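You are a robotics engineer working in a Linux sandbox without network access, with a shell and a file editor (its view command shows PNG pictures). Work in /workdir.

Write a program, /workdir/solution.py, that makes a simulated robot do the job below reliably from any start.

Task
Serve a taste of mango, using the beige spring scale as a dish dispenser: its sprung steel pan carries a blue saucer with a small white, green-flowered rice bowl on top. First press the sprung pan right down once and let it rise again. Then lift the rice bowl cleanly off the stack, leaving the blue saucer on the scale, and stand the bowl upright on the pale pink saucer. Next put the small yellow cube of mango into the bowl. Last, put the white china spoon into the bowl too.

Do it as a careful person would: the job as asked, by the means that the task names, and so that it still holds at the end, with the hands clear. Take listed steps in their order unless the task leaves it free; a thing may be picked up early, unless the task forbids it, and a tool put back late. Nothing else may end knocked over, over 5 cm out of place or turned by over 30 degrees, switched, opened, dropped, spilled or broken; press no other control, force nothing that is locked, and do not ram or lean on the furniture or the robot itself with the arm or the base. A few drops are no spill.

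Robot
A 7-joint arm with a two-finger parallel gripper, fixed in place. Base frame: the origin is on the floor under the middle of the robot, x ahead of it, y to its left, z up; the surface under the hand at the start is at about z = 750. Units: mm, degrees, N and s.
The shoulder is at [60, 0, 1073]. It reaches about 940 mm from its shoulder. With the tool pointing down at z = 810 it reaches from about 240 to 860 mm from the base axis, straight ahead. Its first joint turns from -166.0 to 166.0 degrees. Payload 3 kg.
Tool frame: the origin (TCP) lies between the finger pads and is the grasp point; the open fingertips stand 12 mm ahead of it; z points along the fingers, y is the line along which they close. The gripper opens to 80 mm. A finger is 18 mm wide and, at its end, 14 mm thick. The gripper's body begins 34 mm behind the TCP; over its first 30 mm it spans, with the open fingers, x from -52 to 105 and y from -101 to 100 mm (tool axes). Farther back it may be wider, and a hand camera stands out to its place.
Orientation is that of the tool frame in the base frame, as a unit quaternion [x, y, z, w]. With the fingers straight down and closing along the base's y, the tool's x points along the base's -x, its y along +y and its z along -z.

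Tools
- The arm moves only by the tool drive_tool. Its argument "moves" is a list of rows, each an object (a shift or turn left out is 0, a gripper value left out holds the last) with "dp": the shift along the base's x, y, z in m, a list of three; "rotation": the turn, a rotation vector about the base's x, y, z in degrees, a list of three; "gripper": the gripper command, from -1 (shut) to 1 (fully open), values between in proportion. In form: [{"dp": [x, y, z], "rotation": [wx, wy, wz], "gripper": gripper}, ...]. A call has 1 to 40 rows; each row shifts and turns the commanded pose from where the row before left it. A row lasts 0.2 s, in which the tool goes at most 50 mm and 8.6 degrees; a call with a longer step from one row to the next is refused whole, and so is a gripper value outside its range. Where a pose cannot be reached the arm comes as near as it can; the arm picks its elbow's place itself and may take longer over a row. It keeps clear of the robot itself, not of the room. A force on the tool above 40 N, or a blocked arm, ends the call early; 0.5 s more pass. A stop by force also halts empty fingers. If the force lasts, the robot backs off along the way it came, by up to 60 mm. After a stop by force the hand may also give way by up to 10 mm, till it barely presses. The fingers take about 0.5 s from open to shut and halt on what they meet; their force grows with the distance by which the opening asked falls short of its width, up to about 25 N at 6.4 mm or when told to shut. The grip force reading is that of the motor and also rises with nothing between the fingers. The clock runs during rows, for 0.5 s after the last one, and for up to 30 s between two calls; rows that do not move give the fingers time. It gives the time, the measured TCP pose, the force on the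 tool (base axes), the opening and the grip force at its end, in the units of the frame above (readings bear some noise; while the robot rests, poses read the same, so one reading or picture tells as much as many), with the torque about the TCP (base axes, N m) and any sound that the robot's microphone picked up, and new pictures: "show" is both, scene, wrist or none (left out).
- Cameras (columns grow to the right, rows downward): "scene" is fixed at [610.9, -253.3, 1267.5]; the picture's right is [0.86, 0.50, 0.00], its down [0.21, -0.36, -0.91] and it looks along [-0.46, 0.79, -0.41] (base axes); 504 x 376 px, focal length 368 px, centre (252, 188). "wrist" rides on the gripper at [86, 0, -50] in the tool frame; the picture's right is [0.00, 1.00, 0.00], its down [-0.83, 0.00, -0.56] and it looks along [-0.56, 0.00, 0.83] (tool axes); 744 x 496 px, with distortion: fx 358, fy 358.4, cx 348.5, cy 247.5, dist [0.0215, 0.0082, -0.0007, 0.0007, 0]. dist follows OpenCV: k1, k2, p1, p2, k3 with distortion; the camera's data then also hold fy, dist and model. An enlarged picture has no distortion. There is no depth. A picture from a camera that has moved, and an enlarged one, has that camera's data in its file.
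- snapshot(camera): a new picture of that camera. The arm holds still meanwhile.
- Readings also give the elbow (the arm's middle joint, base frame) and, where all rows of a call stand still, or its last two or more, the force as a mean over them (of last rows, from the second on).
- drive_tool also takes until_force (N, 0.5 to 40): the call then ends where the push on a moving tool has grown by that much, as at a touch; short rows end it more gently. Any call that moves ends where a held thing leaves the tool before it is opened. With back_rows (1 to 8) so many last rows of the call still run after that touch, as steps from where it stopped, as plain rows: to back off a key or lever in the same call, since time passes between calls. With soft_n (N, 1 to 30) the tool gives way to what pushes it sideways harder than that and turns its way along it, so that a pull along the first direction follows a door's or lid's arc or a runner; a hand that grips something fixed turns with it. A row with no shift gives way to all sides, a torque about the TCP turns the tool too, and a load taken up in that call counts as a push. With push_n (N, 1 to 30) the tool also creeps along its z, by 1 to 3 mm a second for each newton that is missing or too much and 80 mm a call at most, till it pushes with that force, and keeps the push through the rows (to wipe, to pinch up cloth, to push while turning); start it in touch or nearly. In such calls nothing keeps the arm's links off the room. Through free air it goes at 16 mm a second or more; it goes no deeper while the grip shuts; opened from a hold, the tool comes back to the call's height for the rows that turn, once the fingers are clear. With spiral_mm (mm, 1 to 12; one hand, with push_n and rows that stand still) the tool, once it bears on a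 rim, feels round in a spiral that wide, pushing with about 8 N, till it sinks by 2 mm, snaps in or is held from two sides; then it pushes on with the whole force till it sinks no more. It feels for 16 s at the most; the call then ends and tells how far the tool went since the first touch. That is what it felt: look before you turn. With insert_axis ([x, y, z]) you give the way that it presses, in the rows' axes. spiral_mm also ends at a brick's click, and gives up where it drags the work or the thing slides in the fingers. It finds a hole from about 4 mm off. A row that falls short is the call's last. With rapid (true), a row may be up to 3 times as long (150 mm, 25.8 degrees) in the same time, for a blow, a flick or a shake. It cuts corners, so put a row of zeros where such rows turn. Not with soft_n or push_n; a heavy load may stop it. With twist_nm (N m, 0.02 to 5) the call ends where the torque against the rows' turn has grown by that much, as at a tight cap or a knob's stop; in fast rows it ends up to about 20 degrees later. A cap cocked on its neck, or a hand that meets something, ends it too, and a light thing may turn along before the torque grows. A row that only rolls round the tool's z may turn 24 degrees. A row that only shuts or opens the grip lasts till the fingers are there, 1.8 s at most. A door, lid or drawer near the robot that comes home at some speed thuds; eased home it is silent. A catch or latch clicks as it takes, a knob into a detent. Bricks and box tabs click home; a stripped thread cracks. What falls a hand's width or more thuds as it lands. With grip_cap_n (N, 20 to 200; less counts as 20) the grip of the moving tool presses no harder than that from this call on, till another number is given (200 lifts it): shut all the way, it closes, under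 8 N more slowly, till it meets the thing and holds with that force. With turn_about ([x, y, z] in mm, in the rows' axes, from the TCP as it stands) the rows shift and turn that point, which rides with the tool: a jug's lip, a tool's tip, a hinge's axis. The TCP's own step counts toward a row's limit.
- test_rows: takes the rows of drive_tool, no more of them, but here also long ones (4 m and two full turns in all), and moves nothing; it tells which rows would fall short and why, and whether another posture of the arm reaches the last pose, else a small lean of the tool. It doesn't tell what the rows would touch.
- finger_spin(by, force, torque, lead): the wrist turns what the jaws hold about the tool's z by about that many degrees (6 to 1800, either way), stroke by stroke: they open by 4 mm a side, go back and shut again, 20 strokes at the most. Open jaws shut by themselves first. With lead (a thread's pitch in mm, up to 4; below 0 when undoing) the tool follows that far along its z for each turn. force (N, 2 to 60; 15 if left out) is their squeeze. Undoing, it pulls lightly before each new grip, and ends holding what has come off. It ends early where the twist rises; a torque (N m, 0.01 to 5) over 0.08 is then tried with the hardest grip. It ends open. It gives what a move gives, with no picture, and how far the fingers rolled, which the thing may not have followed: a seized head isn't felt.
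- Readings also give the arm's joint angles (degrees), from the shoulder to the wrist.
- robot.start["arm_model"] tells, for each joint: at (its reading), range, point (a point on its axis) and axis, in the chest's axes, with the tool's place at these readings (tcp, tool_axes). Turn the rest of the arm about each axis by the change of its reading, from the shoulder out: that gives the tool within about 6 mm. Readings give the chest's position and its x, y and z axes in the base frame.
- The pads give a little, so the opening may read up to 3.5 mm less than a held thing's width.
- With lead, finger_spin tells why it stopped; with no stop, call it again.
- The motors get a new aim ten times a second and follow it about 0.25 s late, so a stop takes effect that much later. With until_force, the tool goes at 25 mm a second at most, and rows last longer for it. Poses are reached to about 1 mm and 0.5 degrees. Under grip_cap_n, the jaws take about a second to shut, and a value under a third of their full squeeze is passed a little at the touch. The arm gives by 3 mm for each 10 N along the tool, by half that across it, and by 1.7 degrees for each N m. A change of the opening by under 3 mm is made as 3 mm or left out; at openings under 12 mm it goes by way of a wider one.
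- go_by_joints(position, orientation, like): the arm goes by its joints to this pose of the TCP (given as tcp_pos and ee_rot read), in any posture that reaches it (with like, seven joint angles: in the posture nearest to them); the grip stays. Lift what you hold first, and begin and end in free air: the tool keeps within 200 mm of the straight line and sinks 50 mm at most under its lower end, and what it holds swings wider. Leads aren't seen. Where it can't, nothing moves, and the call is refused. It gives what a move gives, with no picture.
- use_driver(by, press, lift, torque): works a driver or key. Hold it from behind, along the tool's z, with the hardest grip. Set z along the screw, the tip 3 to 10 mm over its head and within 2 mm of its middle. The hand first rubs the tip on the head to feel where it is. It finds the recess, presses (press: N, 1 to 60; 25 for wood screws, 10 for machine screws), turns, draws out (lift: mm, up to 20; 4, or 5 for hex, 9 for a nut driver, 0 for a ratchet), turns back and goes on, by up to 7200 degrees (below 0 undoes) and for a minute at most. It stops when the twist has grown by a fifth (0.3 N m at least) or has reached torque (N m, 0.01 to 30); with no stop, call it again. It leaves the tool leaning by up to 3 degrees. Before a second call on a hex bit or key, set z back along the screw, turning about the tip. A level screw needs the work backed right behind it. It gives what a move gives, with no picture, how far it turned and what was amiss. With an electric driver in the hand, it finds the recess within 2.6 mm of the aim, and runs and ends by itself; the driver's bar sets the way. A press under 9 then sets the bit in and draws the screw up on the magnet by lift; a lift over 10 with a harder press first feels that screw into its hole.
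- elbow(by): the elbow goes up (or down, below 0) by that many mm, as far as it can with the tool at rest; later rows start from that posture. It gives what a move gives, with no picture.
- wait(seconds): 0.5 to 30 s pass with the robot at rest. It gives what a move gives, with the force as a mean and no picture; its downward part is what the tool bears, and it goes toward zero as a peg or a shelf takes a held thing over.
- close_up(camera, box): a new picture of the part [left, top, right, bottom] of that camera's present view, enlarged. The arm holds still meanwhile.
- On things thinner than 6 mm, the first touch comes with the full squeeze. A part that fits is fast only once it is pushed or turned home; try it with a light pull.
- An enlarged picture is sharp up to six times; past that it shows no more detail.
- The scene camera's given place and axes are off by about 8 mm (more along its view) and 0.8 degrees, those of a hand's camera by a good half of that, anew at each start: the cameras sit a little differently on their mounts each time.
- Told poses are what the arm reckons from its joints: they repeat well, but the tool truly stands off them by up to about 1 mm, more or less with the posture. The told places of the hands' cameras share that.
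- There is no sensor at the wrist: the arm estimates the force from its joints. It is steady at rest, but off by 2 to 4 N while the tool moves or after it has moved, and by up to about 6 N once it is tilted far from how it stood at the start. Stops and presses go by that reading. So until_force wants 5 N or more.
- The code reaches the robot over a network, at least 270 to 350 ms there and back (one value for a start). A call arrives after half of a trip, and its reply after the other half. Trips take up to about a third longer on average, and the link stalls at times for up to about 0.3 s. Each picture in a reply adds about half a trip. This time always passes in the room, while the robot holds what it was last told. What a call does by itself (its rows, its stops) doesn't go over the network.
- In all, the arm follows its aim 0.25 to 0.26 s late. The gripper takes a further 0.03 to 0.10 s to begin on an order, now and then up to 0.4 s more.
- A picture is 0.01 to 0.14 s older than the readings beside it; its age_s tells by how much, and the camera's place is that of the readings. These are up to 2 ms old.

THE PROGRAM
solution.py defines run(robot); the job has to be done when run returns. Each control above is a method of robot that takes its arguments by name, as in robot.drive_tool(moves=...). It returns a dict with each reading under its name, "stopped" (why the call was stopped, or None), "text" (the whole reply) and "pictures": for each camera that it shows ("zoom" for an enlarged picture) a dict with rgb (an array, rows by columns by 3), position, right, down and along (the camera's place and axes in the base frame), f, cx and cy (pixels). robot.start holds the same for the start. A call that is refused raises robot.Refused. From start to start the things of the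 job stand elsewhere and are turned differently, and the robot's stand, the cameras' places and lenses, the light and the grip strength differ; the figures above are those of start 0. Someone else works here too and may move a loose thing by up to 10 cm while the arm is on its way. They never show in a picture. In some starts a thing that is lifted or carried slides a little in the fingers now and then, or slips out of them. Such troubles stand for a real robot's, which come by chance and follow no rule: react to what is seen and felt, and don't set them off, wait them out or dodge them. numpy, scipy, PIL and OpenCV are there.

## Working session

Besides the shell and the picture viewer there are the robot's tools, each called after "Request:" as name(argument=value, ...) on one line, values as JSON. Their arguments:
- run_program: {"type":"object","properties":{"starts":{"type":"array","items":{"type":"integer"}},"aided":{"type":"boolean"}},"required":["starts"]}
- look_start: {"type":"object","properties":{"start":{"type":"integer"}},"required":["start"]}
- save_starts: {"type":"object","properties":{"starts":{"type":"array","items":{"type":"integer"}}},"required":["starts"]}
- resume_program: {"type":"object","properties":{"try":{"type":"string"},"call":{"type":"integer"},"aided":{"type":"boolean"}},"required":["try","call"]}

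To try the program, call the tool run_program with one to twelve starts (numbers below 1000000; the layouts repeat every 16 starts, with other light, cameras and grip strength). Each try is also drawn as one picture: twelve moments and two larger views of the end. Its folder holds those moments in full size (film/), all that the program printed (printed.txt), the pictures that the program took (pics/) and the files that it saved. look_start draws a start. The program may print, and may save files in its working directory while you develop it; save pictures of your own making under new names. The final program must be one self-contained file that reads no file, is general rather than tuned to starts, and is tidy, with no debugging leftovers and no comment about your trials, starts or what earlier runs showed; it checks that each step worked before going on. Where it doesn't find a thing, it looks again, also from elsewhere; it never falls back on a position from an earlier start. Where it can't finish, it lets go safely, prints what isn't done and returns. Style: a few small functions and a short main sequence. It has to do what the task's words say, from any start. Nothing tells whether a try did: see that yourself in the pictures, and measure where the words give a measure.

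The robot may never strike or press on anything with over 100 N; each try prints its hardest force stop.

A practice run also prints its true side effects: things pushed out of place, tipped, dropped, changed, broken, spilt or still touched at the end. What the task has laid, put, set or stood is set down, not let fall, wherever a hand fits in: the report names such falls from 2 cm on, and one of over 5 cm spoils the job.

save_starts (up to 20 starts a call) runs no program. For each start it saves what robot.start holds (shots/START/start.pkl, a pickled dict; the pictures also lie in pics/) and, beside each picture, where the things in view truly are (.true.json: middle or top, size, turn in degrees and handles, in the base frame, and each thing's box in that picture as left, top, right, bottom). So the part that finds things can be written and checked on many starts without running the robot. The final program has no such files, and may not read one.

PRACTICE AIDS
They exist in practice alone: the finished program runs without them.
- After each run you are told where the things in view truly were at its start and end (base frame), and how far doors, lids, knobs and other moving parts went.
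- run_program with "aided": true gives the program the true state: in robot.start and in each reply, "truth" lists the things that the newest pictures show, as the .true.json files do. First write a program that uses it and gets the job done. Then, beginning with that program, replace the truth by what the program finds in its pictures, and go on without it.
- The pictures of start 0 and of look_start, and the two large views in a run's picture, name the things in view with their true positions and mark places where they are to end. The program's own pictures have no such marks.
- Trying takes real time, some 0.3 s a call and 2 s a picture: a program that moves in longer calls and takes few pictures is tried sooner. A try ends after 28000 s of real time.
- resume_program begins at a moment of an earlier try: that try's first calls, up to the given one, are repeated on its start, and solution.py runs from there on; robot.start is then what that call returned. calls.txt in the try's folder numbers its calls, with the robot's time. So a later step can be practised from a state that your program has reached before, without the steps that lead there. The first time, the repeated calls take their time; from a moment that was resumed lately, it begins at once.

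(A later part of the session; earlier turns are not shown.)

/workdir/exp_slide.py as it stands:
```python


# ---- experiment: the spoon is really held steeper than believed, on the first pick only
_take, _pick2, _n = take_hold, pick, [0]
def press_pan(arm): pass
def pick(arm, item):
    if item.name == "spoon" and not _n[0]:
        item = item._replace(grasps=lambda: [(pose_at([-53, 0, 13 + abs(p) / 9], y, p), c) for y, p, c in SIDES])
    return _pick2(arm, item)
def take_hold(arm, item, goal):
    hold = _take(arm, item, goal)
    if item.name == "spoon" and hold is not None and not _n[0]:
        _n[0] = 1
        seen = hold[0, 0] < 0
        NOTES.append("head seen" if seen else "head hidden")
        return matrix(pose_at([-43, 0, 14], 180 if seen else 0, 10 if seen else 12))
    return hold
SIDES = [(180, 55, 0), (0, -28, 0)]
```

```bash
cd /workdir && cat src/e_job.py
```

```text
# ---------------------------------------------------------------- looking round

# Viewpoints as (bearing from the scale's, distance from the base, yaw from the scale's bearing, pitch).
VIEWPOINTS = ((-32, 560, 12, 15), (-4, 480, -30, 10), (8, 620, 85, 15), (30, 560, -10, 15))
VIEW_HEIGHT = TABLE + 440

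# A way from behind the mast on the robot's own stand, round it and over the shoulder, to the front.
ROUND_THE_MAST = [pose_at(point) for point in
                  ((-330, 330, 1200), (-380, 100, 1200), (-280, -60, 1350), (-20, -20, 1350), (400, 200, 1280))]


def viewpoints(stack):
    return [pose_at(distance * unit(bearing(stack) + side) + VIEW_HEIGHT * UP, bearing(stack) + yaw, pitch)
            for side, distance, yaw, pitch in VIEWPOINTS]


def work_area(stack):
    """The middle of the part of the table between the scale and the robot, and its reach."""
    return stack[:3] - 160 * unit(bearing(stack)), 560


def come_to_front(arm):
    """Free the arm if the mast stands between it and the front."""
    if not arm.reaches(ROUND_THE_MAST[-1:]) and arm.reaches(ROUND_THE_MAST):
        arm.follow(ROUND_THE_MAST, 25)
        arm.raise_elbow()


def find_scale(arm):
    """Look for the pan with the blue saucer, first where the start's pictures suggest it."""
    everywhere = TABLE * UP, 950
    hint = find([View(picture) for picture in arm.robot.start["pictures"].values()], "stack", *everywhere, lenience=0.5)
    sweep = bearing(arm.pose) + np.array([0, -30, 30, -60, 60, -90, 90])
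    for angle in ([] if hint is None else [bearing(hint)]) + [*sweep[abs(sweep) < 130]]:
        pose = pose_at(570 * unit(angle) + (VIEW_HEIGHT + 40) * UP, angle)
        if arm.reaches([pose]):
            arm.follow([pose], 40)
        view = arm.look()
        stack = find([view], "stack", *everywhere)
        if stack is not None:
            return stack, view
    raise Unfinished("the scale was not found")


def survey(arm):
    """Calibrate the wrist camera and map the scale, the things of the job and all else."""
    come_to_front(arm)
    stack, view = find_scale(arm)
    views = [view]
    for pose in viewpoints(stack):
        arm.follow([pose], 40)
        views.append(arm.look())
    arm.raise_elbow()
    middle, reach = work_area(stack)
    arm.mount = calibrate(views, grid(middle, reach, 1.5))
    stack = find(views, "stack", stack, 130)
    if stack is None:
        raise Unfinished("the scale was not found again")
    found = {name: find(views, name, middle, reach) for name in ("saucer", "mango", "spoon")}
    found.update(stack=stack, bowl=pose_at([*stack[:2], ON_SCALE]))
    arm.places = {name: pose for name, pose in found.items() if pose is not None}
    radii = {"stack": 125, "saucer": 85, "spoon": 36}
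    known = [(pose, radii[name]) for name, pose in arm.places.items() if name in radii]
    arm.bulk["stack"] = scale_points(views, stack)
    arm.clutter = clutter_points(views, grid(middle, reach, 2), known)


def looks_around(arm, name):
    """Places seen for a thing: from close by first if the hand is loaded, then from all viewpoints, twice."""
    stack = arm.places["stack"]
    middle, reach = work_area(stack)
    if len(arm.load) and name in arm.places:
        start = pose_at([*arm.pose[:2], TABLE + 320], *arm.pose[3:])
        for pose in (start + pose_at(ahead * unit(start[3])) for ahead in (-100, 0, 100)):
            if arm.fits(pose) and arm.travel(pose):
                yield find_near(arm.look(), name, arm.places[name])
    for offset in ([0, 0, 0, 0, 0, 0], [-30, -30, 50, 20, -8, 0]):
        views = []
        for pose in viewpoints(stack):
            arm.travel(pose + offset)
            views.append(arm.look())
        arm.raise_elbow()
        yield find(views, name, [*middle[:2], TABLE if len(arm.load) else ON_SCALE], reach, arm.doubted)


def locate(arm, name):
    for place in looks_around(arm, name):
        if place is not None:
            arm.places[name] = place
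            return
    raise Unfinished(f"the {name} was not found")


def doubt(arm, name):
    """Look for the thing anew, trusting its last place less."""
    arm.doubted.append(arm.places[name])
    locate(arm, name)


def line_up(arm, name, plan):
    """Hover by a thing until a fresh picture confirms the plan for it: (hover, goal), or None on losing the load."""
    view, hidden_at = None, None
    if name not in arm.places:
        locate(arm, name)
    for near in range(6, 66, 6):
        way = plan(arm.places[name], view)
        if way is None:
            view = None
            doubt(arm, name)
            continue
        offset = way[0] - arm.pose
        if view and np.linalg.norm(offset[:3]) < near and abs(offset[3:]).sum() < near:
            return way
        arrived = not arm.has_lost_load() and arm.travel(way[0])
        if arm.has_lost_load():
            return None
        view = arm.look() if arrived else None
        seen = view and find_near(view, name, arm.places[name])
        if seen is not None:
            arm.places[name] = seen
        elif view and (hidden_at is None or apart(hidden_at, arm.places[name]) > 5):
            view, hidden_at = None, arm.places[name]
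            doubt(arm, name)
    raise Unfinished(f"the hand found no clear way to the {name}")


# ---------------------------------------------------------------- pressing the pan

def over_rim(stack, view):
    """The flat ends of the shut fingers 9 mm over the pan's near edge, clear of its inner slope: (hover, goal)."""
    heading = bearing(stack)
    goal = pose_at(stack[:3] - PAN_RADIUS * unit(heading) + (PAN_HEIGHT + 25) * UP, heading, -20)
    return goal + pose_at(HOVER * UP), goal


def push_to_stop(arm):
    """Push down from just over the pan until it gives no more; True if that took its whole travel."""
    rest, slack = arm.pose[2] - 9, arm.reading["ft_force"][2]
    arm.shift(-30, 3)
    depth = 0
    for _ in range(20):
        smooth = arm.shift(-3, 1)  # a jolt makes the arm back off a little, and the push goes on from there
        before, depth, force = depth, rest - arm.pose[2], arm.reading["ft_force"][2] - slack
        bottomed = smooth and depth > PAN_TRAVEL - 3 and depth - before < 0.8
        if bottomed or depth > PAN_TRAVEL + 8 or force > 32:
            break
    arm.shift(45, 4)
    return force > 8 and abs(depth - PAN_TRAVEL) < 5


def press_pan(arm):
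    """Press the pan right down, and see that it stands at its old height again."""
    arm.grip(0)
    for _ in range(3):
        hover, goal = line_up(arm, "stack", over_rim)
        pressed = arm.follow([goal], 10, until_force=8) and push_to_stop(arm)
        arm.follow([hover])
        if pressed:
            line_up(arm, "stack", over_rim)
            arm.places["bowl"] = pose_at([*arm.places["stack"][:2], ON_SCALE])
            return
    raise Unfinished("the pan did not go right down")


# ---------------------------------------------------------------- how each thing is taken, put and checked

def bowl_grasps():
    """One finger in and one out of the rim, leaning with the wall: (hand in the thing's axes, cost)."""
    return [(pose_at(46.7 * unit(yaw - 90 * side) + 41 * UP, yaw, 0, 15 * side), 0)
            for yaw, side in product(range(0, 360, 12), (1, -1))]


def mango_grasps():
    """Across the narrower way if there is room, leaning or a little askew if there is not."""
    return [(pose_at(shift * unit(face + skew) + 22 * UP, face + skew, pitch),
             abs(skew) / 3 + abs(pitch) / 6 + abs(shift) / 2 + face % 180 / 25)
            for face, skew, pitch, shift in product((0, 90, 180, 270), (0, -12, 12, -24, 24),
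                                                    (0, -10, -18, -25, 10, 20, 30, 45), (0, -6, 6))]


def spoon_grasps():
    """On the handle near the head, best with the head in view and half the lean that it will have in the bowl."""
    return [(pose_at([-along, 0, 13 + abs(pitch) / 9 + abs(roll) / 3], yaw, pitch, roll),
             abs(pitch + 10 * np.cos(np.radians(yaw))) / 6 + abs(roll) + (along - 43) / 2 + 3 * (yaw == 0))
            for along, yaw, pitch, roll in product((43, 53), (0, 180), range(-20, 41, 10), (0, -10, 10, -20, 20))]


def bowl_goals(saucer, hold, width):
    """Upright in the middle of the saucer: (poses of the hand, costs)."""
    feet = np.array([pose_at([*saucer[:2], ON_SAUCER], yaw) for yaw in range(0, 360, 12)])
    return hand_pose(matrix(feet) @ hold), 0


def mango_goals(bowl, hold, width):
    """As deep in the bowl as leaves the fingers room to open, and with them straight down."""
    ahead = np.linalg.solve(hold, [0, 0, 12, 1])[0]
    hands = [pose_at(bowl[:3] - ahead * unit(yaw) + (width + 6) * UP, yaw) for yaw in range(0, 360, 12)]
    return hand_pose(matrix(np.array(hands))), 0


def spoon_goals(bowl, hold, width):
    """The head down over the mango and the handle over the rim."""
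    slopes = (20, 11, 30), (10, 11, 41), (35, 3, 35)
    heads = np.array([pose_at(bowl[:3] + ahead * unit(yaw) + height * UP, yaw, pitch)
                      for yaw, (pitch, ahead, height) in product(range(0, 360, 12), slopes)])
    return hand_pose(matrix(heads) @ hold), abs(heads[:, 4] - 20) / 2


def bowl_served(view, bowl, released):
    """The near half of the saucer's edge, which the bowl does not hide, shows evenly round it."""
    under = pose_at([*bowl[:2], TABLE], bearing(view.position - bowl[:3]))
    saucer, score = refine(view, HALF_SAUCER._replace(share=0.6), under, [4, 4, 0, 0, 0, 0])
    return score > 0.3 and apart(saucer, under) < 10


def mango_served(view, bowl, released):
    """Yellow shows over the bowl's floor."""
    inside = bowl[:3] + (BOWL_FLOOR + 20) * UP + np.array([oval(r, r, 0, 12) for r in (5, 12, 19)])
    return view.read(view.colours["yellow"], inside).mean() > 0.25


def spoon_served(view, bowl, released):
    """The spoon shows with its head in the bowl."""
    spoon, score = refine(view, SPOON._replace(colour="pale"), released, [5, 5, 3, 6, 3, 5])
    return score > 0.25 and apart(spoon, bowl) < 35


# opening: of the fingers on their way in; leaning: they come in along their own axis; soft: it takes a light grip;
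# sag: how much lower it may come to hang by sliding; rise: its height over its goal while the target is looked at;
# sink: how far past the goal it feels for support; early: how far short of the goal it may find it;
# slack: how far the fingers open to let go.
Item = namedtuple("Item", "name target grasps goals served opening leaning soft sag rise sink early slack")
SERVE_BOWL = Item("bowl", "saucer", bowl_grasps, bowl_goals, bowl_served, 34, False, False, 20, 46, 8, 5, 22)
SERVE_MANGO = Item("mango", "bowl", mango_grasps, mango_goals, mango_served, 48, True, True, 6, 64, 0, 5, 5)
SERVE_SPOON = Item("spoon", "bowl", spoon_grasps, spoon_goals, spoon_served, 22, True, False, 60, 94, 3, 11, 12)


# ---------------------------------------------------------------- picking and placing

def squeeze_lightly(arm):
    """Narrow the grip, in fine steps with a run-up each, until the mango first presses back; any more would dent it."""
    for opening in np.arange(32.6, 22, -0.15):
        arm.grip(opening + 5, opening)
        if arm.reading["gripper_force"] > 0.75:
            return


def take_hold(arm, item, goal):
    """Go in, grip and try the grip with a small lift; gives the hand's frame in the item's, or None."""
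    if not arm.follow([goal], 5, until_force=7) and np.linalg.norm(arm.pose[:3] - goal[:3]) > 4:
        arm.blocked.append(goal)
        return None
    if item.soft:
        squeeze_lightly(arm)
    else:
        arm.grip(0)
    if not arm.holds():
        arm.doubted.append(arm.places.pop(item.name))
        return None
    hold = np.linalg.inv(matrix(arm.places[item.name])) @ matrix(arm.pose)
    arm.shift(8)
    return hold if arm.holds(0.55) else None


def pick(arm, item):
    """Grasp and lift the item, shunning grasps that were blocked; gives the hand's frame in the item's, or None."""
    grasps, costs = map(np.array, zip(*item.grasps()))

    def plan(place, view):
        goals = hand_pose(matrix(place) @ matrix(grasps))
        back = turn_of(goals).apply(UP) if item.leaning else UP[None]
        shunned = sum(30 * (abs(goals - pose).sum(1) < 30) for pose in arm.blocked)
        return arm.choose(goals, goals + np.pad(HOVER * back, ((0, 0), (0, 3))), costs + shunned, item.opening, item.name)

    arm.grip(item.opening)
    hover, goal = line_up(arm, item.name, plan)
    arm.follow([hover])
    hold = take_hold(arm, item, goal)
    if hold is not None:
        arm.follow([hover], 8)
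    if hold is None or not arm.holds():
        arm.grip(item.opening)
        arm.follow([hover], 10)
        return None
    bulk = to_base(hand_pose(np.linalg.inv(hold)), BULK[item.name][::5])
    bulk = np.vstack([bulk - drop * UP for drop in np.linspace(0, item.sag, 4)])
    arm.load, arm.taken_at = np.pad(bulk, ((0, 0), (0, 1))), (hover, goal)
    del arm.places[item.name]
    return hold


def let_go(arm, slack):
    """Open the fingers and lift them; where they jam, they open a little higher up."""
    width = arm.reading["finger_gap"]
    for _ in range(3):
        arm.grip(width + slack)
        if arm.reading["finger_gap"] > width + slack - 1:
            break
        arm.grip(width)
        arm.shift(4)
    arm.load = NO_LOAD
    arm.shift(HOVER)


def put_back(arm):
    """Set the load down where it was taken."""
    hover, goal = arm.taken_at
    arm.travel(hover)
    arm.follow([goal], 2, until_force=6)
    let_go(arm, 15)


def put(arm, item, hold):
    """Set the item down on its target by touch; gives its pose where it left the fingers, or None if it was put back."""
    def plan(target, view):
        nonlocal hold
        if view and item is SERVE_SPOON:
            hold = seen_hold(view, arm.pose, hold)
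        width = arm.reading["finger_gap"]
        goals, costs = item.goals(target, hold, width)
        return arm.choose(goals, goals + pose_at(item.rise * UP), costs, width, item.target if item.soft else None)

    for allowance in (0, 10, 20):
        lined_up = line_up(arm, item.target, plan)
        if lined_up:
            hover, goal = lined_up
            if arm.follow([hover]) and arm.follow([goal + pose_at(14 * UP)], 5, until_force=6):
                arm.follow([goal - pose_at(item.sink * UP)], 2, until_force=5)
        if not lined_up or arm.has_lost_load() or arm.pose[2] - goal[2] < item.early + allowance:
            released = hand_pose(matrix(arm.pose) @ np.linalg.inv(hold))
            let_go(arm, item.slack)
            return released
        if item is SERVE_SPOON:  # its tip hangs about a millimetre lower for each degree that it has swung
            hold = slid(hold, min(arm.pose[2] - goal[2], 50))
        arm.follow([hover], 10)
    put_back(arm)
    return None


def is_served(arm, item, released):
    """Look down on the bowl, from two sides if need be, and tell whether the item has ended up right."""
    spot, yaws = arm.places[item.target], np.arange(0, 360, 12)
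    for _ in range(2):
        poses = hand_pose(matrix(np.array([pose_at([*spot[:2], TABLE + 150] + 22 * unit(yaw), yaw, 5) for yaw in yaws])))
        way = arm.choose(poses, poses, 0, arm.reading["finger_gap"])
        if way:
            arm.travel(way[0])
        view = arm.look()
        bowl = find_near(view, "bowl", spot)
        if bowl is not None:
            arm.places["bowl"] = bowl
            if item.served(view, bowl, released):
                return True
        yaws = yaws[abs(wrap(yaws - arm.pose[3])) > 50]
    return False


def serve(arm, item):
    """Take the item to its target; one that goes astray is looked for and taken again."""
    for _ in range(15):
        hold = pick(arm, item)
        released = None if hold is None else put(arm, item, hold)
        if released is not None and is_served(arm, item, released):
            return
    raise Unfinished(f"the {item.name} kept going astray")


def serve_bowl(arm):
    """Serve the bowl, and see that the blue saucer has stayed on the scale."""
    serve(arm, SERVE_BOWL)
    arm.travel(viewpoints(arm.places["stack"])[1])
    if find([arm.look()], "stack", arm.places["stack"], 30) is None:
        locate(arm, "stack")


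def withdraw(arm):
    """Put back whatever is still held, and take the hand clear."""
    if len(arm.load) and arm.holds():
        put_back(arm)
    if "stack" in arm.places:
        arm.travel(viewpoints(arm.places["stack"])[1])


def run(robot):
    arm = Arm(robot)
    steps = [
        ("look over the table", survey),
        ("press the pan down and let it rise", press_pan),
        ("stand the bowl on the pink saucer, leaving the blue one", serve_bowl),
        ("put the mango into the bowl", lambda arm: serve(arm, SERVE_MANGO)),
        ("put the spoon into the bowl", lambda arm: serve(arm, SERVE_SPOON)),
    ]
    try:
        while steps:
            steps[0][1](arm)
            steps.pop(0)
        print("Done: the bowl stands on the pink saucer with the mango and the spoon in it.")
    except (Unfinished, robot.Refused) as trouble:
        print(f"Stopped, as {trouble}. Not done: {'; '.join(name for name, _ in steps)}.")
    withdraw(arm)
```

```bash
cd /workdir && cat src/a_head.py src/b_vision.py
```

```text
"""Serve a taste of mango: press the scale's pan, stand the rice bowl on the pink
saucer, then put the mango and the china spoon into it.

Lengths are in mm and angles in degrees. A pose is [x, y, z, yaw, pitch, roll]. A
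thing's pose is that of its foot; the hand's is that of the TCP, with the fingers
down and the wrist camera facing along the yaw when pitch and roll are zero.
"""
from collections import namedtuple
from itertools import combinations, product

import cv2
import numpy as np
from scipy import ndimage
from scipy.optimize import least_squares
from scipy.spatial import cKDTree
from scipy.spatial.transform import Rotation

TABLE = 750.0
SHOULDER = np.array([60.0, 0.0, 1073.0])
UP = np.array([0.0, 0.0, 1.0])
FINGERS_DOWN = Rotation.from_quat([0, 1, 0, 0])
UPPER_ARM, FOREARM = 327.0, 393.0
WRIST_MIDDLE, WRIST_SPAN = 55.0, 140.0

SCALE_HALF_WIDTH, SCALE_HEIGHT = 70.0, 170.0
PAN_RADIUS, PAN_HEIGHT, PAN_TRAVEL = 105.0, 212.0, 20.0
BOWL_RADIUS, BOWL_HEIGHT, BOWL_FLOOR = 54.0, 56.0, 4.0
ON_SCALE, ON_SAUCER = TABLE + 201.0, TABLE + 4.0


class Unfinished(Exception):
    """A step of the job could not be done."""


# ---------------------------------------------------------------- geometry

def unit(angle):
    angle = np.radians(angle)
    return np.stack([np.cos(angle), np.sin(angle), np.zeros_like(angle)], -1)


def bearing(vector):
    return np.degrees(np.arctan2(vector[..., 1], vector[..., 0]))


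def apart(a, b):
    """Horizontal distance."""
    return np.hypot(a[..., 0] - b[..., 0], a[..., 1] - b[..., 1])


def wrap(angle):
    return (angle + 180) % 360 - 180


def pose_at(point, yaw=0.0, pitch=0.0, roll=0.0):
    return np.array([*point[:3], yaw, pitch, roll], float)


def turn_of(poses):
    return Rotation.from_euler("ZYX", poses[..., 3:], degrees=True)


def to_base(poses, points):
    """Points given in a pose's own axes, for one pose or many, in the base frame."""
    return points @ np.swapaxes(turn_of(poses).as_matrix(), -1, -2) + poses[..., None, :3]


def matrix(poses):
    result = np.zeros(poses.shape[:-1] + (4, 4))
    result[..., :3, :3], result[..., :3, 3], result[..., 3, 3] = turn_of(poses).as_matrix(), poses[..., :3], 1
    return result


def hand_pose(matrices):
    """Poses from matrices, with each yaw counted within the wrist's span of turn."""
    angles = Rotation.from_matrix(matrices[..., :3, :3]).as_euler("ZYX", degrees=True)
    middle = bearing(matrices[..., :3, 3] - SHOULDER) + WRIST_MIDDLE
    angles[..., 0] = middle + wrap(angles[..., 0] - middle)
    return np.concatenate([matrices[..., :3, 3], angles], -1)


def oval(half_length, half_width, height, count):
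    return unit(np.arange(count) * 360 / count) * [half_length, half_width, 0] + height * UP


def grid(centre, reach, step):
    """A square grid of points, level with its centre."""
    ticks = np.arange(-reach, reach + step / 2, step)
    x, y = np.meshgrid(ticks, ticks, indexing="ij")
    return np.stack([x, y, np.zeros_like(x)], -1) + centre[:3]


# ---------------------------------------------------------------- pictures

def ramp(value, zero, one):
    return np.clip((value - zero) / (one - zero), 0, 1)


class View:
    """A picture without distortion or colour cast, with its camera and its colour maps."""

    def __init__(self, picture, mount=np.zeros(6), cast=1.0):
        self.picture, self.f = picture, picture["f"]
        self.middle = np.array([picture["cx"], picture["cy"]])
        rgb = picture["rgb"]
        if "dist" in picture:
            lens, ideal = (np.array([[self.f, 0, picture["cx"]], [0, fy, picture["cy"]], [0, 0, 1]])
                           for fy in (picture["fy"], self.f))
            size = rgb.shape[1::-1]
            maps = cv2.initUndistortRectifyMap(lens, np.array(picture["dist"]), None, ideal, size, cv2.CV_32FC1)
            rgb = cv2.remap(rgb, *maps, cv2.INTER_LINEAR, borderMode=cv2.BORDER_REPLICATE)
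        self.rgb, self.edge_maps = np.minimum(rgb / cast, 255).astype(np.float32), {}
        self.remount(mount)
        hue, saturation, value = cv2.split(cv2.cvtColor(cv2.GaussianBlur(self.rgb, (0, 0), 0.7), cv2.COLOR_RGB2HSV))
        self.hue, self.light = hue, np.percentile(value, 70)
        beige_or_blue = (abs(hue - 35) < 20) | (abs(hue - 203) < 35)
        vivid = ramp(saturation - 0.17 * beige_or_blue, 0.33, 0.43).astype(np.float32)
        self.colours = {
            "pale": ramp(saturation, 0.42, 0.27),
            "white": ramp(saturation, 0.42, 0.27) * ramp(value / self.light, 0.45, 0.75),
            "yellow": ramp(abs(hue - 40), 13, 7) * ramp(saturation, 0.45, 0.65),
            "blue": ramp(abs(hue - 203), 35, 20) * ramp(saturation, 0.12, 0.25),
            "cloth": vivid * ramp(value / self.light, 0.1, 0.25),
        }

    def remount(self, mount):
        """Correct the camera's told place by a shift and a turn in its own axes."""
        axes = np.array([self.picture[key] for key in ("right", "down", "along")])
        self.position = self.picture["position"] + mount[:3] @ axes
        self.axes = Rotation.from_rotvec(mount[3:], degrees=True).as_matrix() @ axes

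    def pixels(self, points):
        local = (points - self.position) @ self.axes.T
        return self.middle + self.f * local[..., :2] / np.maximum(local[..., 2:], 1)

    def on_table(self, pixels):
        rays = np.c_[(pixels - self.middle) / self.f, np.ones(len(pixels))] @ self.axes
        return self.position + rays * (TABLE - self.position[2]) / rays[:, 2:]

    def sees(self, points):
        pixels = self.pixels(points)
        return ((pixels > 0) & (pixels < np.array(self.rgb.shape[1::-1]) - 1)).all(-1)

    def read(self, image, points):
        """The image's values at a two-dimensional array of points."""
        return cv2.remap(image, self.pixels(points).astype(np.float32), None, cv2.INTER_LINEAR)

    def edges(self, blur):
        """Edge strength against the local contrast, as a vector at twice the edge's angle."""
        if blur not in self.edge_maps:
            smooth = cv2.GaussianBlur(self.rgb / self.light, (0, 0), blur)
            down, across = np.gradient(smooth * blur, axis=(0, 1))
            xx, yy, xy = (across ** 2).sum(2), (down ** 2).sum(2), (across * down).sum(2)
            contrast = (xx + yy) / 2 + cv2.GaussianBlur(xx + yy, (0, 0), 2.5 * blur) + 0.02 ** 2
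            self.edge_maps[blur] = np.dstack([yy - xx, -2 * xy]) / contrast[..., None]
        return self.edge_maps[blur]


def colour_cast(view, hand, opening):
    """The tint that the camera and the light give to the grey fingers."""
    spots = [[-10, side * (opening / 2 + y), z] for side, y, z in product((-1, 1), range(7, 14), range(14, 21))]
    greys = view.read(view.rgb, to_base(hand, np.array(spots))[None])[0] + 1
    return np.median(greys / greys.mean(1, keepdims=True), 0)


def calibrate(views, area):
    """The wrist camera's mounting error, from making the views agree on the cloth."""
    pairs = []
    for a, b in combinations(views, 2):
        first, second = (view.read(view.rgb[..., 1], area).astype(np.uint8) for view in (a, b))
        cloth = [cv2.blur(view.read(view.colours["cloth"], area), (15, 15)) > 0.6 for view in (a, b)]
        start = cv2.goodFeaturesToTrack(first, 400, 0.02, 8, mask=(cloth[0] & cloth[1]).astype(np.uint8))
        if start is None:
            continue
        end, good, _ = cv2.calcOpticalFlowPyrLK(first, second, start, None, winSize=(25, 25), maxLevel=2)
        step = area[1, 1, 0] - area[0, 0, 0]
        spots = [area[0, 0] + step * np.pad(p[good[:, 0] > 0, 0, ::-1], ((0, 0), (0, 1))) for p in (start, end)]
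        pairs.append((a, b, a.pixels(spots[0]), b.pixels(spots[1])))

    def misfit(mount):
        for view in views:
            view.remount(mount)
        gaps = [(a.on_table(p) - b.on_table(q))[:, :2].ravel() for a, b, p, q in pairs]
        return np.concatenate(gaps + [mount / [8, 8, 8, 0.8, 0.8, 0.8]])

    mount = np.zeros(6)
    for tolerance in (3, 0.6):
        mount = least_squares(misfit, mount, loss="cauchy", f_scale=tolerance).x
    misfit(mount)
    return mount


# ---------------------------------------------------------------- finding things

# outline, tangents: its edges; sides: how far they drop on the camera's side;
# core, body: points that show its colour; yaws: the turns to try; least: the lowest match;
# share: how much of it has to be in the picture for a full match.
Shape = namedtuple("Shape", "outline tangents sides colour core body yaws least share", defaults=[1.0])


def shape(lines, colour, core, body=None, yaws=(0,), sides=0.0, least=0.3):
    outline = np.vstack(lines)
    tangents = np.vstack([np.gradient(line, axis=0) for line in lines])
    tangents /= np.linalg.norm(tangents, axis=1, keepdims=True)
    return Shape(outline, tangents, sides, colour, core, core if body is None else body, np.array(yaws), least)


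def cube_shape(length, width, height):
    corners = np.array([[1, 1, 0], [-1, 1, 0], [-1, -1, 0], [1, -1, 0]]) * [length / 2 - 0.4, width / 2 - 0.4, 0]
    top = (height - 2) * UP
    lines = [np.linspace(a, b, 14)[1:-1] + top for a, b in zip(corners, np.roll(corners, -1, 0))]
    body = np.vstack([oval(9, 9, height, 8), corners * 0.7 + top, top])
    return shape(lines, "yellow", oval(7, 7, height, 6), body, range(0, 180, 10), sides=height - 4, least=0.33)


def spoon_shape():
    """The origin lies under the middle of the head, and the handle runs along -x."""
    handle = np.linspace([-40, 0, 11.5], [-96, 0, 4], 12)
    lines = [oval(26.5, 20.7, 11, 32), handle + [0, 3.8, 0], handle - [0, 3.8, 0]]
    body = np.vstack([oval(19, 14, 9, 10), handle])
    return shape(lines, "white", oval(12, 12, 9, 6), body, range(0, 360, 4), least=0.66)


STACK = shape([oval(PAN_RADIUS, PAN_RADIUS, PAN_HEIGHT, 48), oval(75, 75, 217, 48)],
              "blue", oval(67, 67, 215, 24), least=0.17)
BOWL = shape([oval(53.7, 53.7, 55.3, 96)], "white", oval(44, 44, BOWL_HEIGHT, 16), least=0.42)
SAUCER = shape([oval(69.6, 69.6, 21, 72)], "white", oval(62, 62, 20, 24), least=0.42)
HALF_SAUCER = shape([np.roll(SAUCER.outline, 16, 0)[:33]], "pale", np.roll(SAUCER.core, 5, 0)[:11])
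MANGO = cube_shape(32, 28, 24)
SPOON = spoon_shape()

# The ways in which each thing may stand, as (shape, height of its foot).
STANCES = {
    "stack": [(STACK, TABLE)],
    "saucer": [(SAUCER, TABLE)],
    "bowl": [(BOWL, ON_SCALE), (BOWL, ON_SAUCER), (BOWL, TABLE)],
    "mango": [(MANGO, TABLE), (cube_shape(32, 24, 28), TABLE), (cube_shape(28, 24, 32), TABLE)],
    "spoon": [(SPOON, TABLE)],
}


def match(view, thing, poses, detail):
    """How well the thing shows at each pose, by its edges at this detail and by its colour."""
    points = to_base(poses, thing.outline)
    tangents = to_base(poses, thing.outline + thing.tangents) - points
    facing = (np.cross(tangents, UP) * (view.position - points)).sum(-1) > 0
    points = points - thing.sides * facing[..., None] * UP
    u, v = np.moveaxis(view.pixels(points + tangents) - view.pixels(points), -1, 0)
    size = view.f / np.median(np.linalg.norm(poses[:, :3] - view.position, axis=1))
    edges = view.read(view.edges(max(1, round(detail * size))), points)
    along = (edges[..., 0] * (u * u - v * v) + edges[..., 1] * 2 * u * v) / (u * u + v * v + 1e-9)
    body = to_base(poses, thing.body)
    scores = along.mean(1) / np.maximum(view.sees(points).mean(1), thing.share)
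    scores *= view.read(view.colours[thing.colour], body).mean(1) / np.maximum(view.sees(body).mean(1), thing.share)
    if thing.colour == "yellow":  # printed fruit is shaded, the mango is of one hue
        scores /= 1 + (view.read(view.hue, body).std(1) / 3) ** 2
    return scores


def match_many(view, thing, poses, detail):
    return np.concatenate([[]] + [match(view, thing, poses[i:i + 4000], detail) for i in range(0, len(poses), 4000)])


def refine(view, thing, pose, spread):
    """The best pose near this one, and its match; spread tells how free each part of it is."""
    random = np.random.default_rng(0)
    for narrowing in 0.78 ** np.arange(14):
        poses = np.vstack([pose, pose + random.normal(size=(120, 6)) * spread * narrowing])
        scores = match(view, thing, poses, 1.5 if narrowing > 0.4 else 0.5)
        pose = poses[scores.argmax()]
    return pose, scores.max()


def search(view, thing, centre, reach):
    """Places for the thing, level with the centre and within reach of it, as (pose, match)."""
    spots = grid(centre, reach, 3)
    tint = view.read(view.colours[thing.colour], spots + thing.core.mean(0) * UP)
    around = cv2.blur(tint, (25, 25))
    merit = np.mean([view.read(view.colours[thing.colour], spots + point) for point in thing.core], 0)
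    merit = np.where(merit > 0.25, merit - around / 2, 0).ravel()
    best = np.argsort(-merit)[:40000 // len(thing.yaws)]
    spots = spots.reshape(-1, 3)[best[merit[best] > 0]]
    poses = np.zeros((len(spots), len(thing.yaws), 6))
    poses[..., :3], poses[..., 3] = spots[:, None], thing.yaws
    poses = poses.reshape(-1, 6)
    scores = match_many(view, thing, poses, 1.5)
    found = []
    while len(found) < 4 and len(scores) and scores.max() > thing.least / 3:
        pose = poses[scores.argmax()]
        found.append(refine(view, thing, pose, [2, 2, 0, 3 * (len(thing.yaws) > 1), 0, 0]))
        scores[apart(poses, pose) < 20] = 0
    return sorted(found, key=lambda item: -item[1])


def find(views, name, centre, reach, doubted=(), lenience=1.0, share=1.0):
    """The thing's best matching pose in these views, no higher than the centre, or None. Doubted places count for less."""
    found = []
    for view, (thing, level) in product(views, [stance for stance in STANCES[name] if stance[1] < centre[2] + 10]):
        thing = thing._replace(least=thing.least * lenience, share=share)
        found += [(pose, score - sum(apart(pose, place) < 12 for place in doubted) / 4)
                  for pose, score in search(view, thing, pose_at([*centre[:2], level]), reach) if score > thing.least]
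    return max(found, key=lambda item: item[1])[0] if found else None


def find_near(view, name, expected):
    """The same in a close view, which may cut the thing off; a spoon's head alone would not tell its turn."""
    return find([view], name, expected, 130, lenience=0.85, share=0.8 if name == "spoon" else 0.5)


def slid(hold, swing, along=0, across=0):
    """The hand's frame in the spoon's, once its head has swung down and its handle has shifted in the fingers."""
    return matrix(pose_at([-along, across, 0])) @ hold @ matrix(pose_at([0, 0, 0], 0, -np.sign(hold[0, 0]) * swing))


def seen_hold(view, hand, hold):
    """The hold on the spoon, corrected if the picture shows that it has slid."""
    if hold[0, 0] > 0:  # the fingers hide its head from the camera
        return hold
    holds = np.array([slid(hold, *slide) for slide in product(range(-30, 73, 3), range(-8, 19, 2), (-2, 0, 2))])
    spoons = hand_pose(matrix(hand) @ np.linalg.inv([hold, *holds]))
    scores = match(view, SPOON._replace(colour="pale", share=0.7), spoons[1:], 1.0)
    shift = np.linalg.norm(spoons[1 + scores.argmax(), :3] - spoons[0, :3])
    return holds[scores.argmax()] if scores.max() > 0.4 and shift > 8 else hold
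```

```bash
cd /workdir && cat src/c_plan.py src/d_arm.py src/z_dev.py; cat lg.sh; ./build.sh && cat exp_slide.py >> solution.py && python3 -c "import solution"
```

```text
# ---------------------------------------------------------------- keeping clear

def columns(spots, heights):
    """Points that fill upright columns standing on the table."""
    return np.vstack([spots[heights >= level] * [1, 1, 0] + (TABLE + level) * UP for level in range(4, 200, 8)])


def bare_cloth(views, points):
    return np.max([view.read(view.colours["cloth"], points) for view in views], 0)


def scale_points(views, stack):
    """Points on the scale, from its foot: the pan, and the square body turned to fit the cloth that it hides."""
    square = grid(np.zeros(3), SCALE_HALF_WIDTH, 7).reshape(-1, 3)
    footprints = to_base(np.array([pose_at(stack, yaw) for yaw in range(0, 90, 2)]), square)
    footprint = footprints[bare_cloth(views, footprints).mean(1).argmin()]
    pan = [oval(radius, radius, height, 90)
           for radius, height in ((PAN_RADIUS, PAN_HEIGHT), (90, 204), (70, 196), (75, 219), (40, 200))]
    return np.vstack([columns(footprint, np.full(len(footprint), SCALE_HEIGHT)) - stack[:3]] + pan)


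def clutter_points(views, area, known):
    """Whatever else hides the cloth, as high as the views agree on it; known holds (pose, radius) to leave out."""
    bare = ndimage.binary_opening(ndimage.binary_closing(bare_cloth(views, area) > 0.5, iterations=2), iterations=3)
    table = cv2.fillConvexPoly(np.zeros(bare.shape, np.uint8), cv2.convexHull(cv2.findNonZero(bare.astype(np.uint8))), 1)
    hidden = ndimage.binary_fill_holes(~bare & ndimage.binary_erosion(table, iterations=12))
    for pose, radius in known:
        hidden &= apart(area, pose) > radius
    hidden = ndimage.binary_opening(hidden, iterations=4)
    levels, costs = np.arange(0, 160, 6), []
    for level in levels:
        layer = area + level * UP
        shots = [np.where(view.sees(layer)[..., None], view.read(view.rgb, layer) / view.light, np.nan) for view in views]
        gaps = [np.fmin(abs(a - b).sum(2), 0.5) for a, b in combinations(shots, 2)]
        costs.append(cv2.GaussianBlur(np.mean(gaps, 0), (0, 0), 5) + level / 3000)
    heights = ndimage.maximum_filter(ndimage.median_filter(levels[np.argmin(costs, 0)], 11) * hidden, 45) + 4
    keep = (slice(None, None, 3),) * 2
    return columns(area[keep][hidden[keep]], heights[keep][hidden[keep]])


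def balls(xs, ys, zs, radius):
    return np.array([[x, y, z, radius] for x, y, z in product(xs, ys, zs)], float)


# Balls that wrap the hand, in the axes of its pose: body, box, camera, stalk and wrist.
HAND = np.vstack([
    balls([0], np.linspace(-82, 82, 11), [52], 20), balls([0], np.linspace(-76, 76, 8), [76], 28),
    balls([40], [-8, 8], [67, 80], 16), balls([-92], [0], [59], 17), balls([-68], [0], [70], 10),
    balls([-48], [0], [79], 10), balls([0], [-60, 60], [128], 32), balls([0], [0], [125, 165, 205, 250], 48),
])
NO_LOAD = np.zeros((0, 4))
HOVER = 75.0

# Points on the loose things, in their own axes.
BULK = {
    "bowl": np.vstack([oval(radius, radius, height, 48)
                       for radius, height in ((BOWL_RADIUS, BOWL_HEIGHT), (47, 28), (25, 0))]),
    "saucer": oval(70, 70, 22, 60),
    "mango": np.vstack([MANGO.outline, MANGO.outline * [1, 1, 0]]),
    "spoon": SPOON.outline,
}


def direction(vector):
    return vector / np.linalg.norm(vector, axis=-1, keepdims=True)


def arm_joints(poses):
    """The wrist, its axis and the elbow for these poses, with the elbow up and leaning a little to the right."""
    back = turn_of(poses).as_matrix()[..., 2]
    flange, elbow = poses[:, :3] + 207 * back, SHOULDER + 200 * UP
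    for _ in range(3):
        left = direction(np.cross(elbow - flange, back))
        wrist = flange + 88 * np.cross(back, left)
        line, span = direction(wrist - SHOULDER), np.linalg.norm(wrist - SHOULDER, axis=1, keepdims=True)
        along = np.minimum((span ** 2 + UPPER_ARM ** 2 - FOREARM ** 2) / (2 * span), UPPER_ARM)
        right = direction(np.cross(line, UP))
        elbow = SHOULDER + along * line + np.sqrt(UPPER_ARM ** 2 - along ** 2) * (0.95 * np.cross(right, line) + 0.3 * right)
    return wrist, left, elbow


def spare_reach(poses):
    """How far the arm is from being fully stretched."""
    return UPPER_ARM + FOREARM - np.linalg.norm(arm_joints(poses)[0] - SHOULDER, axis=1)


def forearm_balls(poses):
    """Centres of balls that wrap the forearm."""
    wrist, left, elbow = arm_joints(poses)
    return np.stack([wrist + up * direction(elbow - wrist) + side * left
                     for up, side in ((0, 0), (0, 70), (80, 70), (160, 50), (220, 0), (300, 0))], 1)


def clearance(obstacles, poses, opening, load):
    """The gap between the arm, with the balls of its load, and the nearest obstacle, for each pose."""
    fingers = balls([0], [-opening / 2 - 7, opening / 2 + 7], [-5, 8, 22], 4)
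    parts = np.vstack([HAND, fingers, load])
    centres = np.concatenate([to_base(poses, parts[:, :3]), forearm_balls(poses)], 1)
    radii = np.r_[parts[:, 3], [56] * 6]
    gaps = obstacles.query(centres, distance_upper_bound=100)[0] - radii
    over_table = centres[:, :len(HAND), 2] - HAND[:, 3] - TABLE
    return np.minimum(gaps.min(1), over_table.min(1) + 6)


def spaced(path, step, turn):
    """The path's poses after the first, at most step and turn apart, with a pause at each corner."""
    poses = []
    for a, b in zip(path, path[1:]):
        count = int(np.ceil(max(np.linalg.norm(b[:3] - a[:3]) / step, abs(b[3:] - a[3:]).sum() / turn)))
        if count:
            poses += [*np.linspace(a, b, count + 1)[1:], b]
    return np.array(poses[:-1] or path[-1:])


def routes(start, end, stack):
    """Ways between two poses, the short and low ones first: straight, round the scale or over it."""
    def outside(pose, berth):
        return pose + pose_at(max(0, berth - apart(pose, stack)) * unit(bearing(pose - stack)))

    yield [start, end]
    heights = sorted({max(start[2], end[2], height) for height in (0, TABLE + 160, TABLE + 340)})
    for height, berth in product(heights, (0, 220, 280, 340)):
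        first, last = outside(start, berth), outside(end, berth)
        between = [outside(pose, berth) for pose in np.linspace(first, last, 5 if berth else 2)]
        corners = np.array([first, *between, last])
        corners[1:-1, 2] = height
        corners[:, :3] -= np.maximum(25 - spare_reach(corners), 0)[:, None] * unit(bearing(corners[:, :3] - SHOULDER))
        yield [start, *corners, end]


# ---------------------------------------------------------------- the arm and its surroundings

def rows_for(poses):
    turns = turn_of(poses[1:]) * turn_of(poses[:-1]).inv()
    return [{"dp": (shift / 1000).tolist(), "rotation": turn.tolist()}
            for shift, turn in zip(np.diff(poses[:, :3], axis=0), turns.as_rotvec(degrees=True))]


class Arm:
    """The robot, with what it knows of its camera, its load and the things around it."""

    def __init__(self, robot):
        self.robot, self.reading, self.mount = robot, robot.start, np.zeros(6)
        self.clutter, self.bulk, self.places = np.zeros((0, 3)), dict(BULK), {}
        self.load, self.taken_at, self.doubted, self.blocked = NO_LOAD, None, [], []
        self.cast = colour_cast(View(robot.start["pictures"]["wrist"]), self.pose, self.reading["finger_gap"])

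    @property
    def pose(self):
        frame = np.eye(4)
        frame[:3, :3] = (Rotation.from_quat(self.reading["ee_rot"]) * FINGERS_DOWN.inv()).as_matrix()
        frame[:3, 3] = self.reading["tcp_pos"]
        return hand_pose(frame)

    def look(self):
        return View(self.robot.snapshot(camera="wrist")["pictures"]["wrist"], self.mount, self.cast)

    def grip(self, *openings):
        rows = [row for opening in openings for row in ({"gripper": float(np.clip(opening / 40 - 1, -1, 1))}, {}, {})]
        self.reading = self.robot.drive_tool(moves=rows)

    def holds(self, least=0.25):
        """A light grip is hard to tell from the noise, so a low force is read again."""
        for _ in range(3):
            if self.reading["gripper_force"] > least:
                return self.reading["finger_gap"] > 1.2
            self.reading = self.robot.wait(seconds=0.5)
        return False

    def has_lost_load(self):
        return len(self.load) > 0 and not self.holds()

    def follow(self, path, step=30, **options):
        """Go through these poses; False if something stopped the hand or it fell short."""
        poses = np.vstack([self.pose, spaced([self.pose, *path], step, 7.5)])
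        for first in range(0, len(poses) - 1, 40):
            stretch = poses[first:first + 41]
            self.reading = self.robot.drive_tool(moves=rows_for(stretch), **options)
            miss = self.pose - stretch[-1]
            if self.reading["stopped"] or np.linalg.norm(miss[:3]) > 8 or abs(wrap(miss[3:])).max() > 4:
                return False
        return True

    def reaches(self, path):
        return "every row is in reach" in self.robot.test_rows(moves=rows_for(np.array([self.pose, *path])))["text"]

    def shift(self, height, step=10, **options):
        return self.follow([self.pose + pose_at(height * UP)], step, **options)

    def raise_elbow(self):
        self.reading = self.robot.elbow(by=100)

    def obstacles(self, without=None):
        things = [to_base(pose, self.bulk[name]) for name, pose in self.places.items() if name != without]
        return cKDTree(np.vstack([self.clutter] + things))

    def route(self, end, *onward):
        """The first clear way to this pose, or else a tight one, that the arm can follow; or None."""
        obstacles, opening = self.obstacles(), self.reading["finger_gap"]
        enough = min(25, clearance(obstacles, np.array([self.pose, end]), opening, self.load).min() - 2)
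        ranked = []
        for path in routes(self.pose, end, self.places["stack"]):
            poses = spaced(path, 20, 10)
            gap = clearance(obstacles, poses, opening, self.load).min()
            if gap > min(enough, 5) - 10 and spare_reach(poses).min() > 0:
                ranked.append((min(gap, enough), path[1:]))
        ranked.sort(key=lambda item: -item[0])
        return next((path for _, path in ranked[:4] if self.reaches([*path, *onward])), None)

    def fits(self, pose):
        return clearance(self.obstacles(), pose[None], self.reading["finger_gap"], self.load)[0] > 15

    def travel(self, end):
        path = self.route(end)
        return path is not None and self.follow(path, 25 if len(self.load) else 40)

    def choose(self, goals, hovers, costs, opening, without=None):
        """Of these poses for the hand, the clearest and handiest that the arm reaches: (hover, goal), or None."""
        off_middle = abs(goals[:, 3] - bearing(goals[:, :3] - SHOULDER) - WRIST_MIDDLE)
        obstacles = self.obstacles(without)
        gaps = np.min([clearance(obstacles, poses, opening, NO_LOAD) for poses in np.linspace(goals, hovers, 3)], 0)
        turning = abs(goals[:, 3:] - self.pose[3:]).sum(1)
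        merits = np.minimum(gaps, 22) - costs - turning / 60 - 2 * (turning > 8) - ramp(off_middle, 100, 140) * 3
        usable = (gaps > -3) & (off_middle < WRIST_SPAN) & (np.minimum(spare_reach(goals), spare_reach(hovers)) > 4)
        for i in [i for i in np.argsort(-merits) if usable[i]][:60]:
            if self.route(hovers[i], goals[i]):
                return hovers[i], goals[i]
        return None




# ---- development logging
import pickle, time, re
np.set_printoptions(precision=1, suppress=True, linewidth=200)
LOG, OUT, NOTES = [], [], []
def _wrap(owner, name, show):
    fn = getattr(owner, name) if owner else globals()[name]
    def inner(*a, **k):
        r = fn(*a, **k); m = show(r, *a, **k)
        if m: OUT.append(m)
        return r
    setattr(owner, name, inner) if owner else globals().__setitem__(name, inner)
_print = print
def print(*a):
    OUT.append(' '.join(f'{x:.2f}' if isinstance(x, (float, np.floating)) else str(x) for x in a))
    if str(a[0]).startswith(('Done', 'Stopped')): _print(a[0][:5] if a[0][0] == 'D' else a[0])
_names = {id(t.outline): f'{k}{i if k == "mango" else ""}' for k, v in STANCES.items() for i, (t, _) in enumerate(v)}
def _look(r, arm):
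    p = dict(r.picture); p['rgb'] = cv2.imencode('.jpg', p['rgb'][..., ::-1], [1, 97])[1]
    LOG.append((len(LOG), arm.pose, p, arm.mount.copy())); return f'look #{len(LOG) - 1}'
def _state(arm):
    r = arm.reading; s = r['stopped'] or ''
    if 'left the tool' in s: NOTES.append(f"SLIP z{arm.pose[2]:.0f}")
    elif s and 'as much as was asked' not in s: NOTES.append(s[:60])
    return f"F {r['ft_force']} gap {r['finger_gap']} {r['gripper_force']} q {np.round(r['joint angles']).astype(int)} el {np.round(r['elbow']).astype(int)} {r.get('heard') or ''} {s[:75]}"
_wrap(Arm, 'look', _look)
_wrap(Arm, 'follow', lambda r, arm, path, *a, **k: f"t{arm.reading['clock']} go({len(path)}) {path[-1]} err {(arm.pose - path[-1])[:3]} " + _state(arm))
_wrap(Arm, 'raise_elbow', lambda r, arm: f"t{arm.reading['clock']} elbow " + _state(arm))
_wrap(Arm, 'grip', lambda r, arm, *o, **k: f"grip {o[-1]:.1f}: {arm.reading['finger_gap']} {arm.reading['gripper_force']}")
_wrap(Arm, 'choose', lambda r, arm, g, h, c, o, w=None: "choose NONE" if r is None else f"choose {r[1]} gap {clearance(arm.obstacles(w), r[1][None], o, NO_LOAD)}")
_wrap(None, 'search', lambda r, v, th, c, reach: r and f"  search {_names[id(th.outline)]} {reach}: " + '; '.join(f'{p[:4]} {s:.2f}' for p, s in r[:2]))
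_wrap(None, 'survey', lambda r, arm: f"SURVEY {arm.mount} {arm.places}")
def _step(n):
    def show(r, arm, item, *a):
        ok = r is not None and bool(np.any(r))
        if not ok: NOTES.append(f'{n} {item.name} no')
        return f"== {n} {item.name}: {ok}"
    return show
for _n in ('pick', 'put', 'is_served'): _wrap(None, _n, _step(_n))
_wrap(None, 'locate', lambda r, arm, name: NOTES.append(f'locate {name}') or f"== located {name} {arm.places[name]}")
_wrap(None, 'seen_hold', lambda r, v, h, hold: None if r is hold else NOTES.append('slid spoon') or f'hold {r[:3, 3]} pitch {hand_pose(r)[4]:.0f}')
_run = run
def run(robot):
    try: _run(robot)
    finally:
        pickle.dump(LOG, open('log.pkl', 'wb')); open('out.txt', 'w').write('\n'.join(OUT) + '\n')
        if NOTES: _print(', '.join(NOTES))
#!/bin/bash
# lg.sh run pattern nlines
awk "/$2/{f=1} f" runs/$1/out.txt | sed -E 's/ err \[[^]]*\]//; s/ q \[[^]]*\] el \[[^]]*\]//; s/ +/ /g; s/joints allow.*//; s/stopped in row/STOP/; s/the force on the tool changed by as much as was asked.*/touch/' | cut -c1-${4:-190} | head -${3:-40}
```

Request:
run_program(starts=[700010,700014,700013,700015], aided=true)

```text
start 700010: the program ran to its end; ended at 281 s after 141 calls; force stops 0; side effects: none; picture: runs/081_start700010/film.png
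truly, at the start (base frame, mm): spring scale pan middle [389.0, 601.0, 951.0], slid to 2.2 (shut 0.0, open 22.0); green-flowered rice bowl middle [389.0, 601.0, 979.0], turned -135.0 degrees; melamine saucer middle [489.0, 190.0, 761.0], turned -167.0 degrees; mango piece middle [369.0, 366.0, 762.0], turned -28.0 degrees; china spoon middle [105.0, 542.0, 757.0], turned -36.0 degrees; melamine saucer middle [389.0, 601.0, 958.0], turned -135.0 degrees; spring scale middle [389.0, 601.0, 833.0], turned -135.0 degrees
truly, at the end (base frame, mm): spring scale pan middle [389.0, 601.0, 952.0], slid to 0.6 (shut 0.0, open 22.0); green-flowered rice bowl middle [487.0, 190.0, 782.0], turned -132.0 degrees; melamine saucer middle [489.0, 190.0, 761.0], turned -167.0 degrees; mango piece middle [487.0, 188.0, 770.0], turned -25.0 degrees; china spoon middle [475.0, 203.0, 803.0], turned -33.0 degrees; melamine saucer middle [389.0, 601.0, 960.0], turned -135.0 degrees; spring scale middle [389.0, 601.0, 833.0], turned -135.0 degrees
truly, parts that move: spring scale pan slides from 0 (shut) to 22 (open) mm: 2.2 at the start, 0.6 to 2.4 on the way, 0.6 at the end; spring scale needle turns from 0 (shut) to 360 (open) degrees: 35.2 at the start, 35.2 to 35.2 on the way, 35.2 at the end; salad spinner crank turns from 0 (shut) to 360 (open) degrees: 0 at the start, 0 to 0 on the way, 0 at the end
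Done:
head seen, slid spoon

start 700014: the program ran to its end; ended at 284 s after 132 calls; force stops 0; side effects: none; picture: runs/081_start700014/film.png
truly, at the start (base frame, mm): spring scale pan middle [424.0, 636.0, 951.0], slid to 2.2 (shut 0.0, open 22.0); green-flowered rice bowl middle [424.0, 636.0, 979.0], turned -135.0 degrees; melamine saucer middle [518.0, 230.0, 761.0], turned 99.0 degrees; mango piece middle [515.0, 434.0, 762.0], turned 37.0 degrees; china spoon middle [182.0, 634.0, 757.0], turned -3.0 degrees; melamine saucer middle [424.0, 636.0, 958.0], turned -135.0 degrees
truly, at the end (base frame, mm): spring scale pan middle [424.0, 636.0, 952.0], slid to 0.6 (shut 0.0, open 22.0); green-flowered rice bowl middle [519.0, 231.0, 782.0], turned -133.0 degrees; melamine saucer middle [519.0, 230.0, 761.0], turned 99.0 degrees; mango piece middle [519.0, 230.0, 770.0], turned 34.0 degrees; china spoon middle [489.0, 232.0, 806.0], turned 0.0 degrees; melamine saucer middle [424.0, 636.0, 960.0], turned -135.0 degrees
truly, parts that move: spring scale pan slides from 0 (shut) to 22 (open) mm: 2.2 at the start, 0.6 to 2.3 on the way, 0.6 at the end; spring scale needle turns from 0 (shut) to 360 (open) degrees: 35.2 at the start, 35.2 to 35.2 on the way, 35.2 at the end; salad spinner crank turns from 0 (shut) to 360 (open) degrees: 0 at the start, 0 to 0 on the way, 0 at the end
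Done:
head seen, slid spoon

start 700013: the program ran to its end; ended at 276 s after 131 calls; force stops 0; side effects: none; picture: runs/081_start700013/film.png
truly, at the start (base frame, mm): spring scale pan middle [389.0, 601.0, 951.0], slid to 2.2 (shut 0.0, open 22.0); green-flowered rice bowl middle [389.0, 601.0, 979.0], turned -135.0 degrees; melamine saucer middle [488.0, 202.0, 761.0], turned 156.0 degrees; mango piece middle [290.0, 337.0, 762.0], turned -138.0 degrees; china spoon middle [126.0, 701.0, 757.0], turned 141.0 degrees; melamine saucer middle [389.0, 601.0, 958.0], turned -135.0 degrees
truly, at the end (base frame, mm): spring scale pan middle [389.0, 601.0, 952.0], slid to 0.6 (shut 0.0, open 22.0); green-flowered rice bowl middle [487.0, 206.0, 782.0], turned -134.0 degrees; melamine saucer middle [488.0, 202.0, 761.0], turned 156.0 degrees; mango piece middle [489.0, 204.0, 770.0], turned -132.0 degrees; china spoon middle [503.0, 198.0, 802.0], turned 147.0 degrees; melamine saucer middle [389.0, 601.0, 960.0], turned -135.0 degrees; spring scale middle [389.0, 601.0, 833.0], turned -135.0 degrees
truly, parts that move: spring scale pan slides from 0 (shut) to 22 (open) mm: 2.2 at the start, 0.6 to 2.5 on the way, 0.6 at the end; spring scale needle turns from 0 (shut) to 360 (open) degrees: 35.2 at the start, 35.2 to 35.2 on the way, 35.2 at the end; salad spinner crank turns from 0 (shut) to 360 (open) degrees: 0 at the start, 0 to 0 on the way, 0 at the end
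Done:
head hidden

start 700015: the program ran to its end; ended at 208 s after 108 calls; force stops 0; side effects: none; picture: runs/081_start700015/film.png
truly, at the start (base frame, mm): spring scale pan middle [424.0, 566.0, 951.0], slid to 2.2 (shut 0.0, open 22.0); green-flowered rice bowl middle [424.0, 566.0, 979.0], turned -135.0 degrees; melamine saucer middle [607.0, 135.0, 761.0], turned 40.0 degrees; mango piece middle [348.0, 429.0, 762.0], turned -23.0 degrees; china spoon middle [182.0, 622.0, 757.0], turned 63.0 degrees; melamine saucer middle [424.0, 566.0, 958.0], turned -135.0 degrees
truly, at the end (base frame, mm): spring scale pan middle [424.0, 566.0, 952.0], slid to 0.6 (shut 0.0, open 22.0); green-flowered rice bowl middle [608.0, 135.0, 782.0], turned -130.0 degrees; melamine saucer middle [607.0, 135.0, 761.0], turned 39.0 degrees; mango piece middle [608.0, 130.0, 770.0], turned -20.0 degrees; china spoon middle [596.0, 122.0, 801.0], turned 56.0 degrees; melamine saucer middle [424.0, 566.0, 960.0], turned -135.0 degrees; spring scale middle [424.0, 566.0, 833.0], turned -135.0 degrees
truly, parts that move: spring scale pan slides from 0 (shut) to 22 (open) mm: 2.2 at the start, 0.6 to 2.4 on the way, 0.6 at the end; spring scale needle turns from 0 (shut) to 360 (open) degrees: 35.2 at the start, 10 to 35.2 on the way, 10 at the end; salad spinner crank turns from 0 (shut) to 360 (open) degrees: 0 at the start, 0 to 0 on the way, 0 at the end
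Done:
head hidden
```

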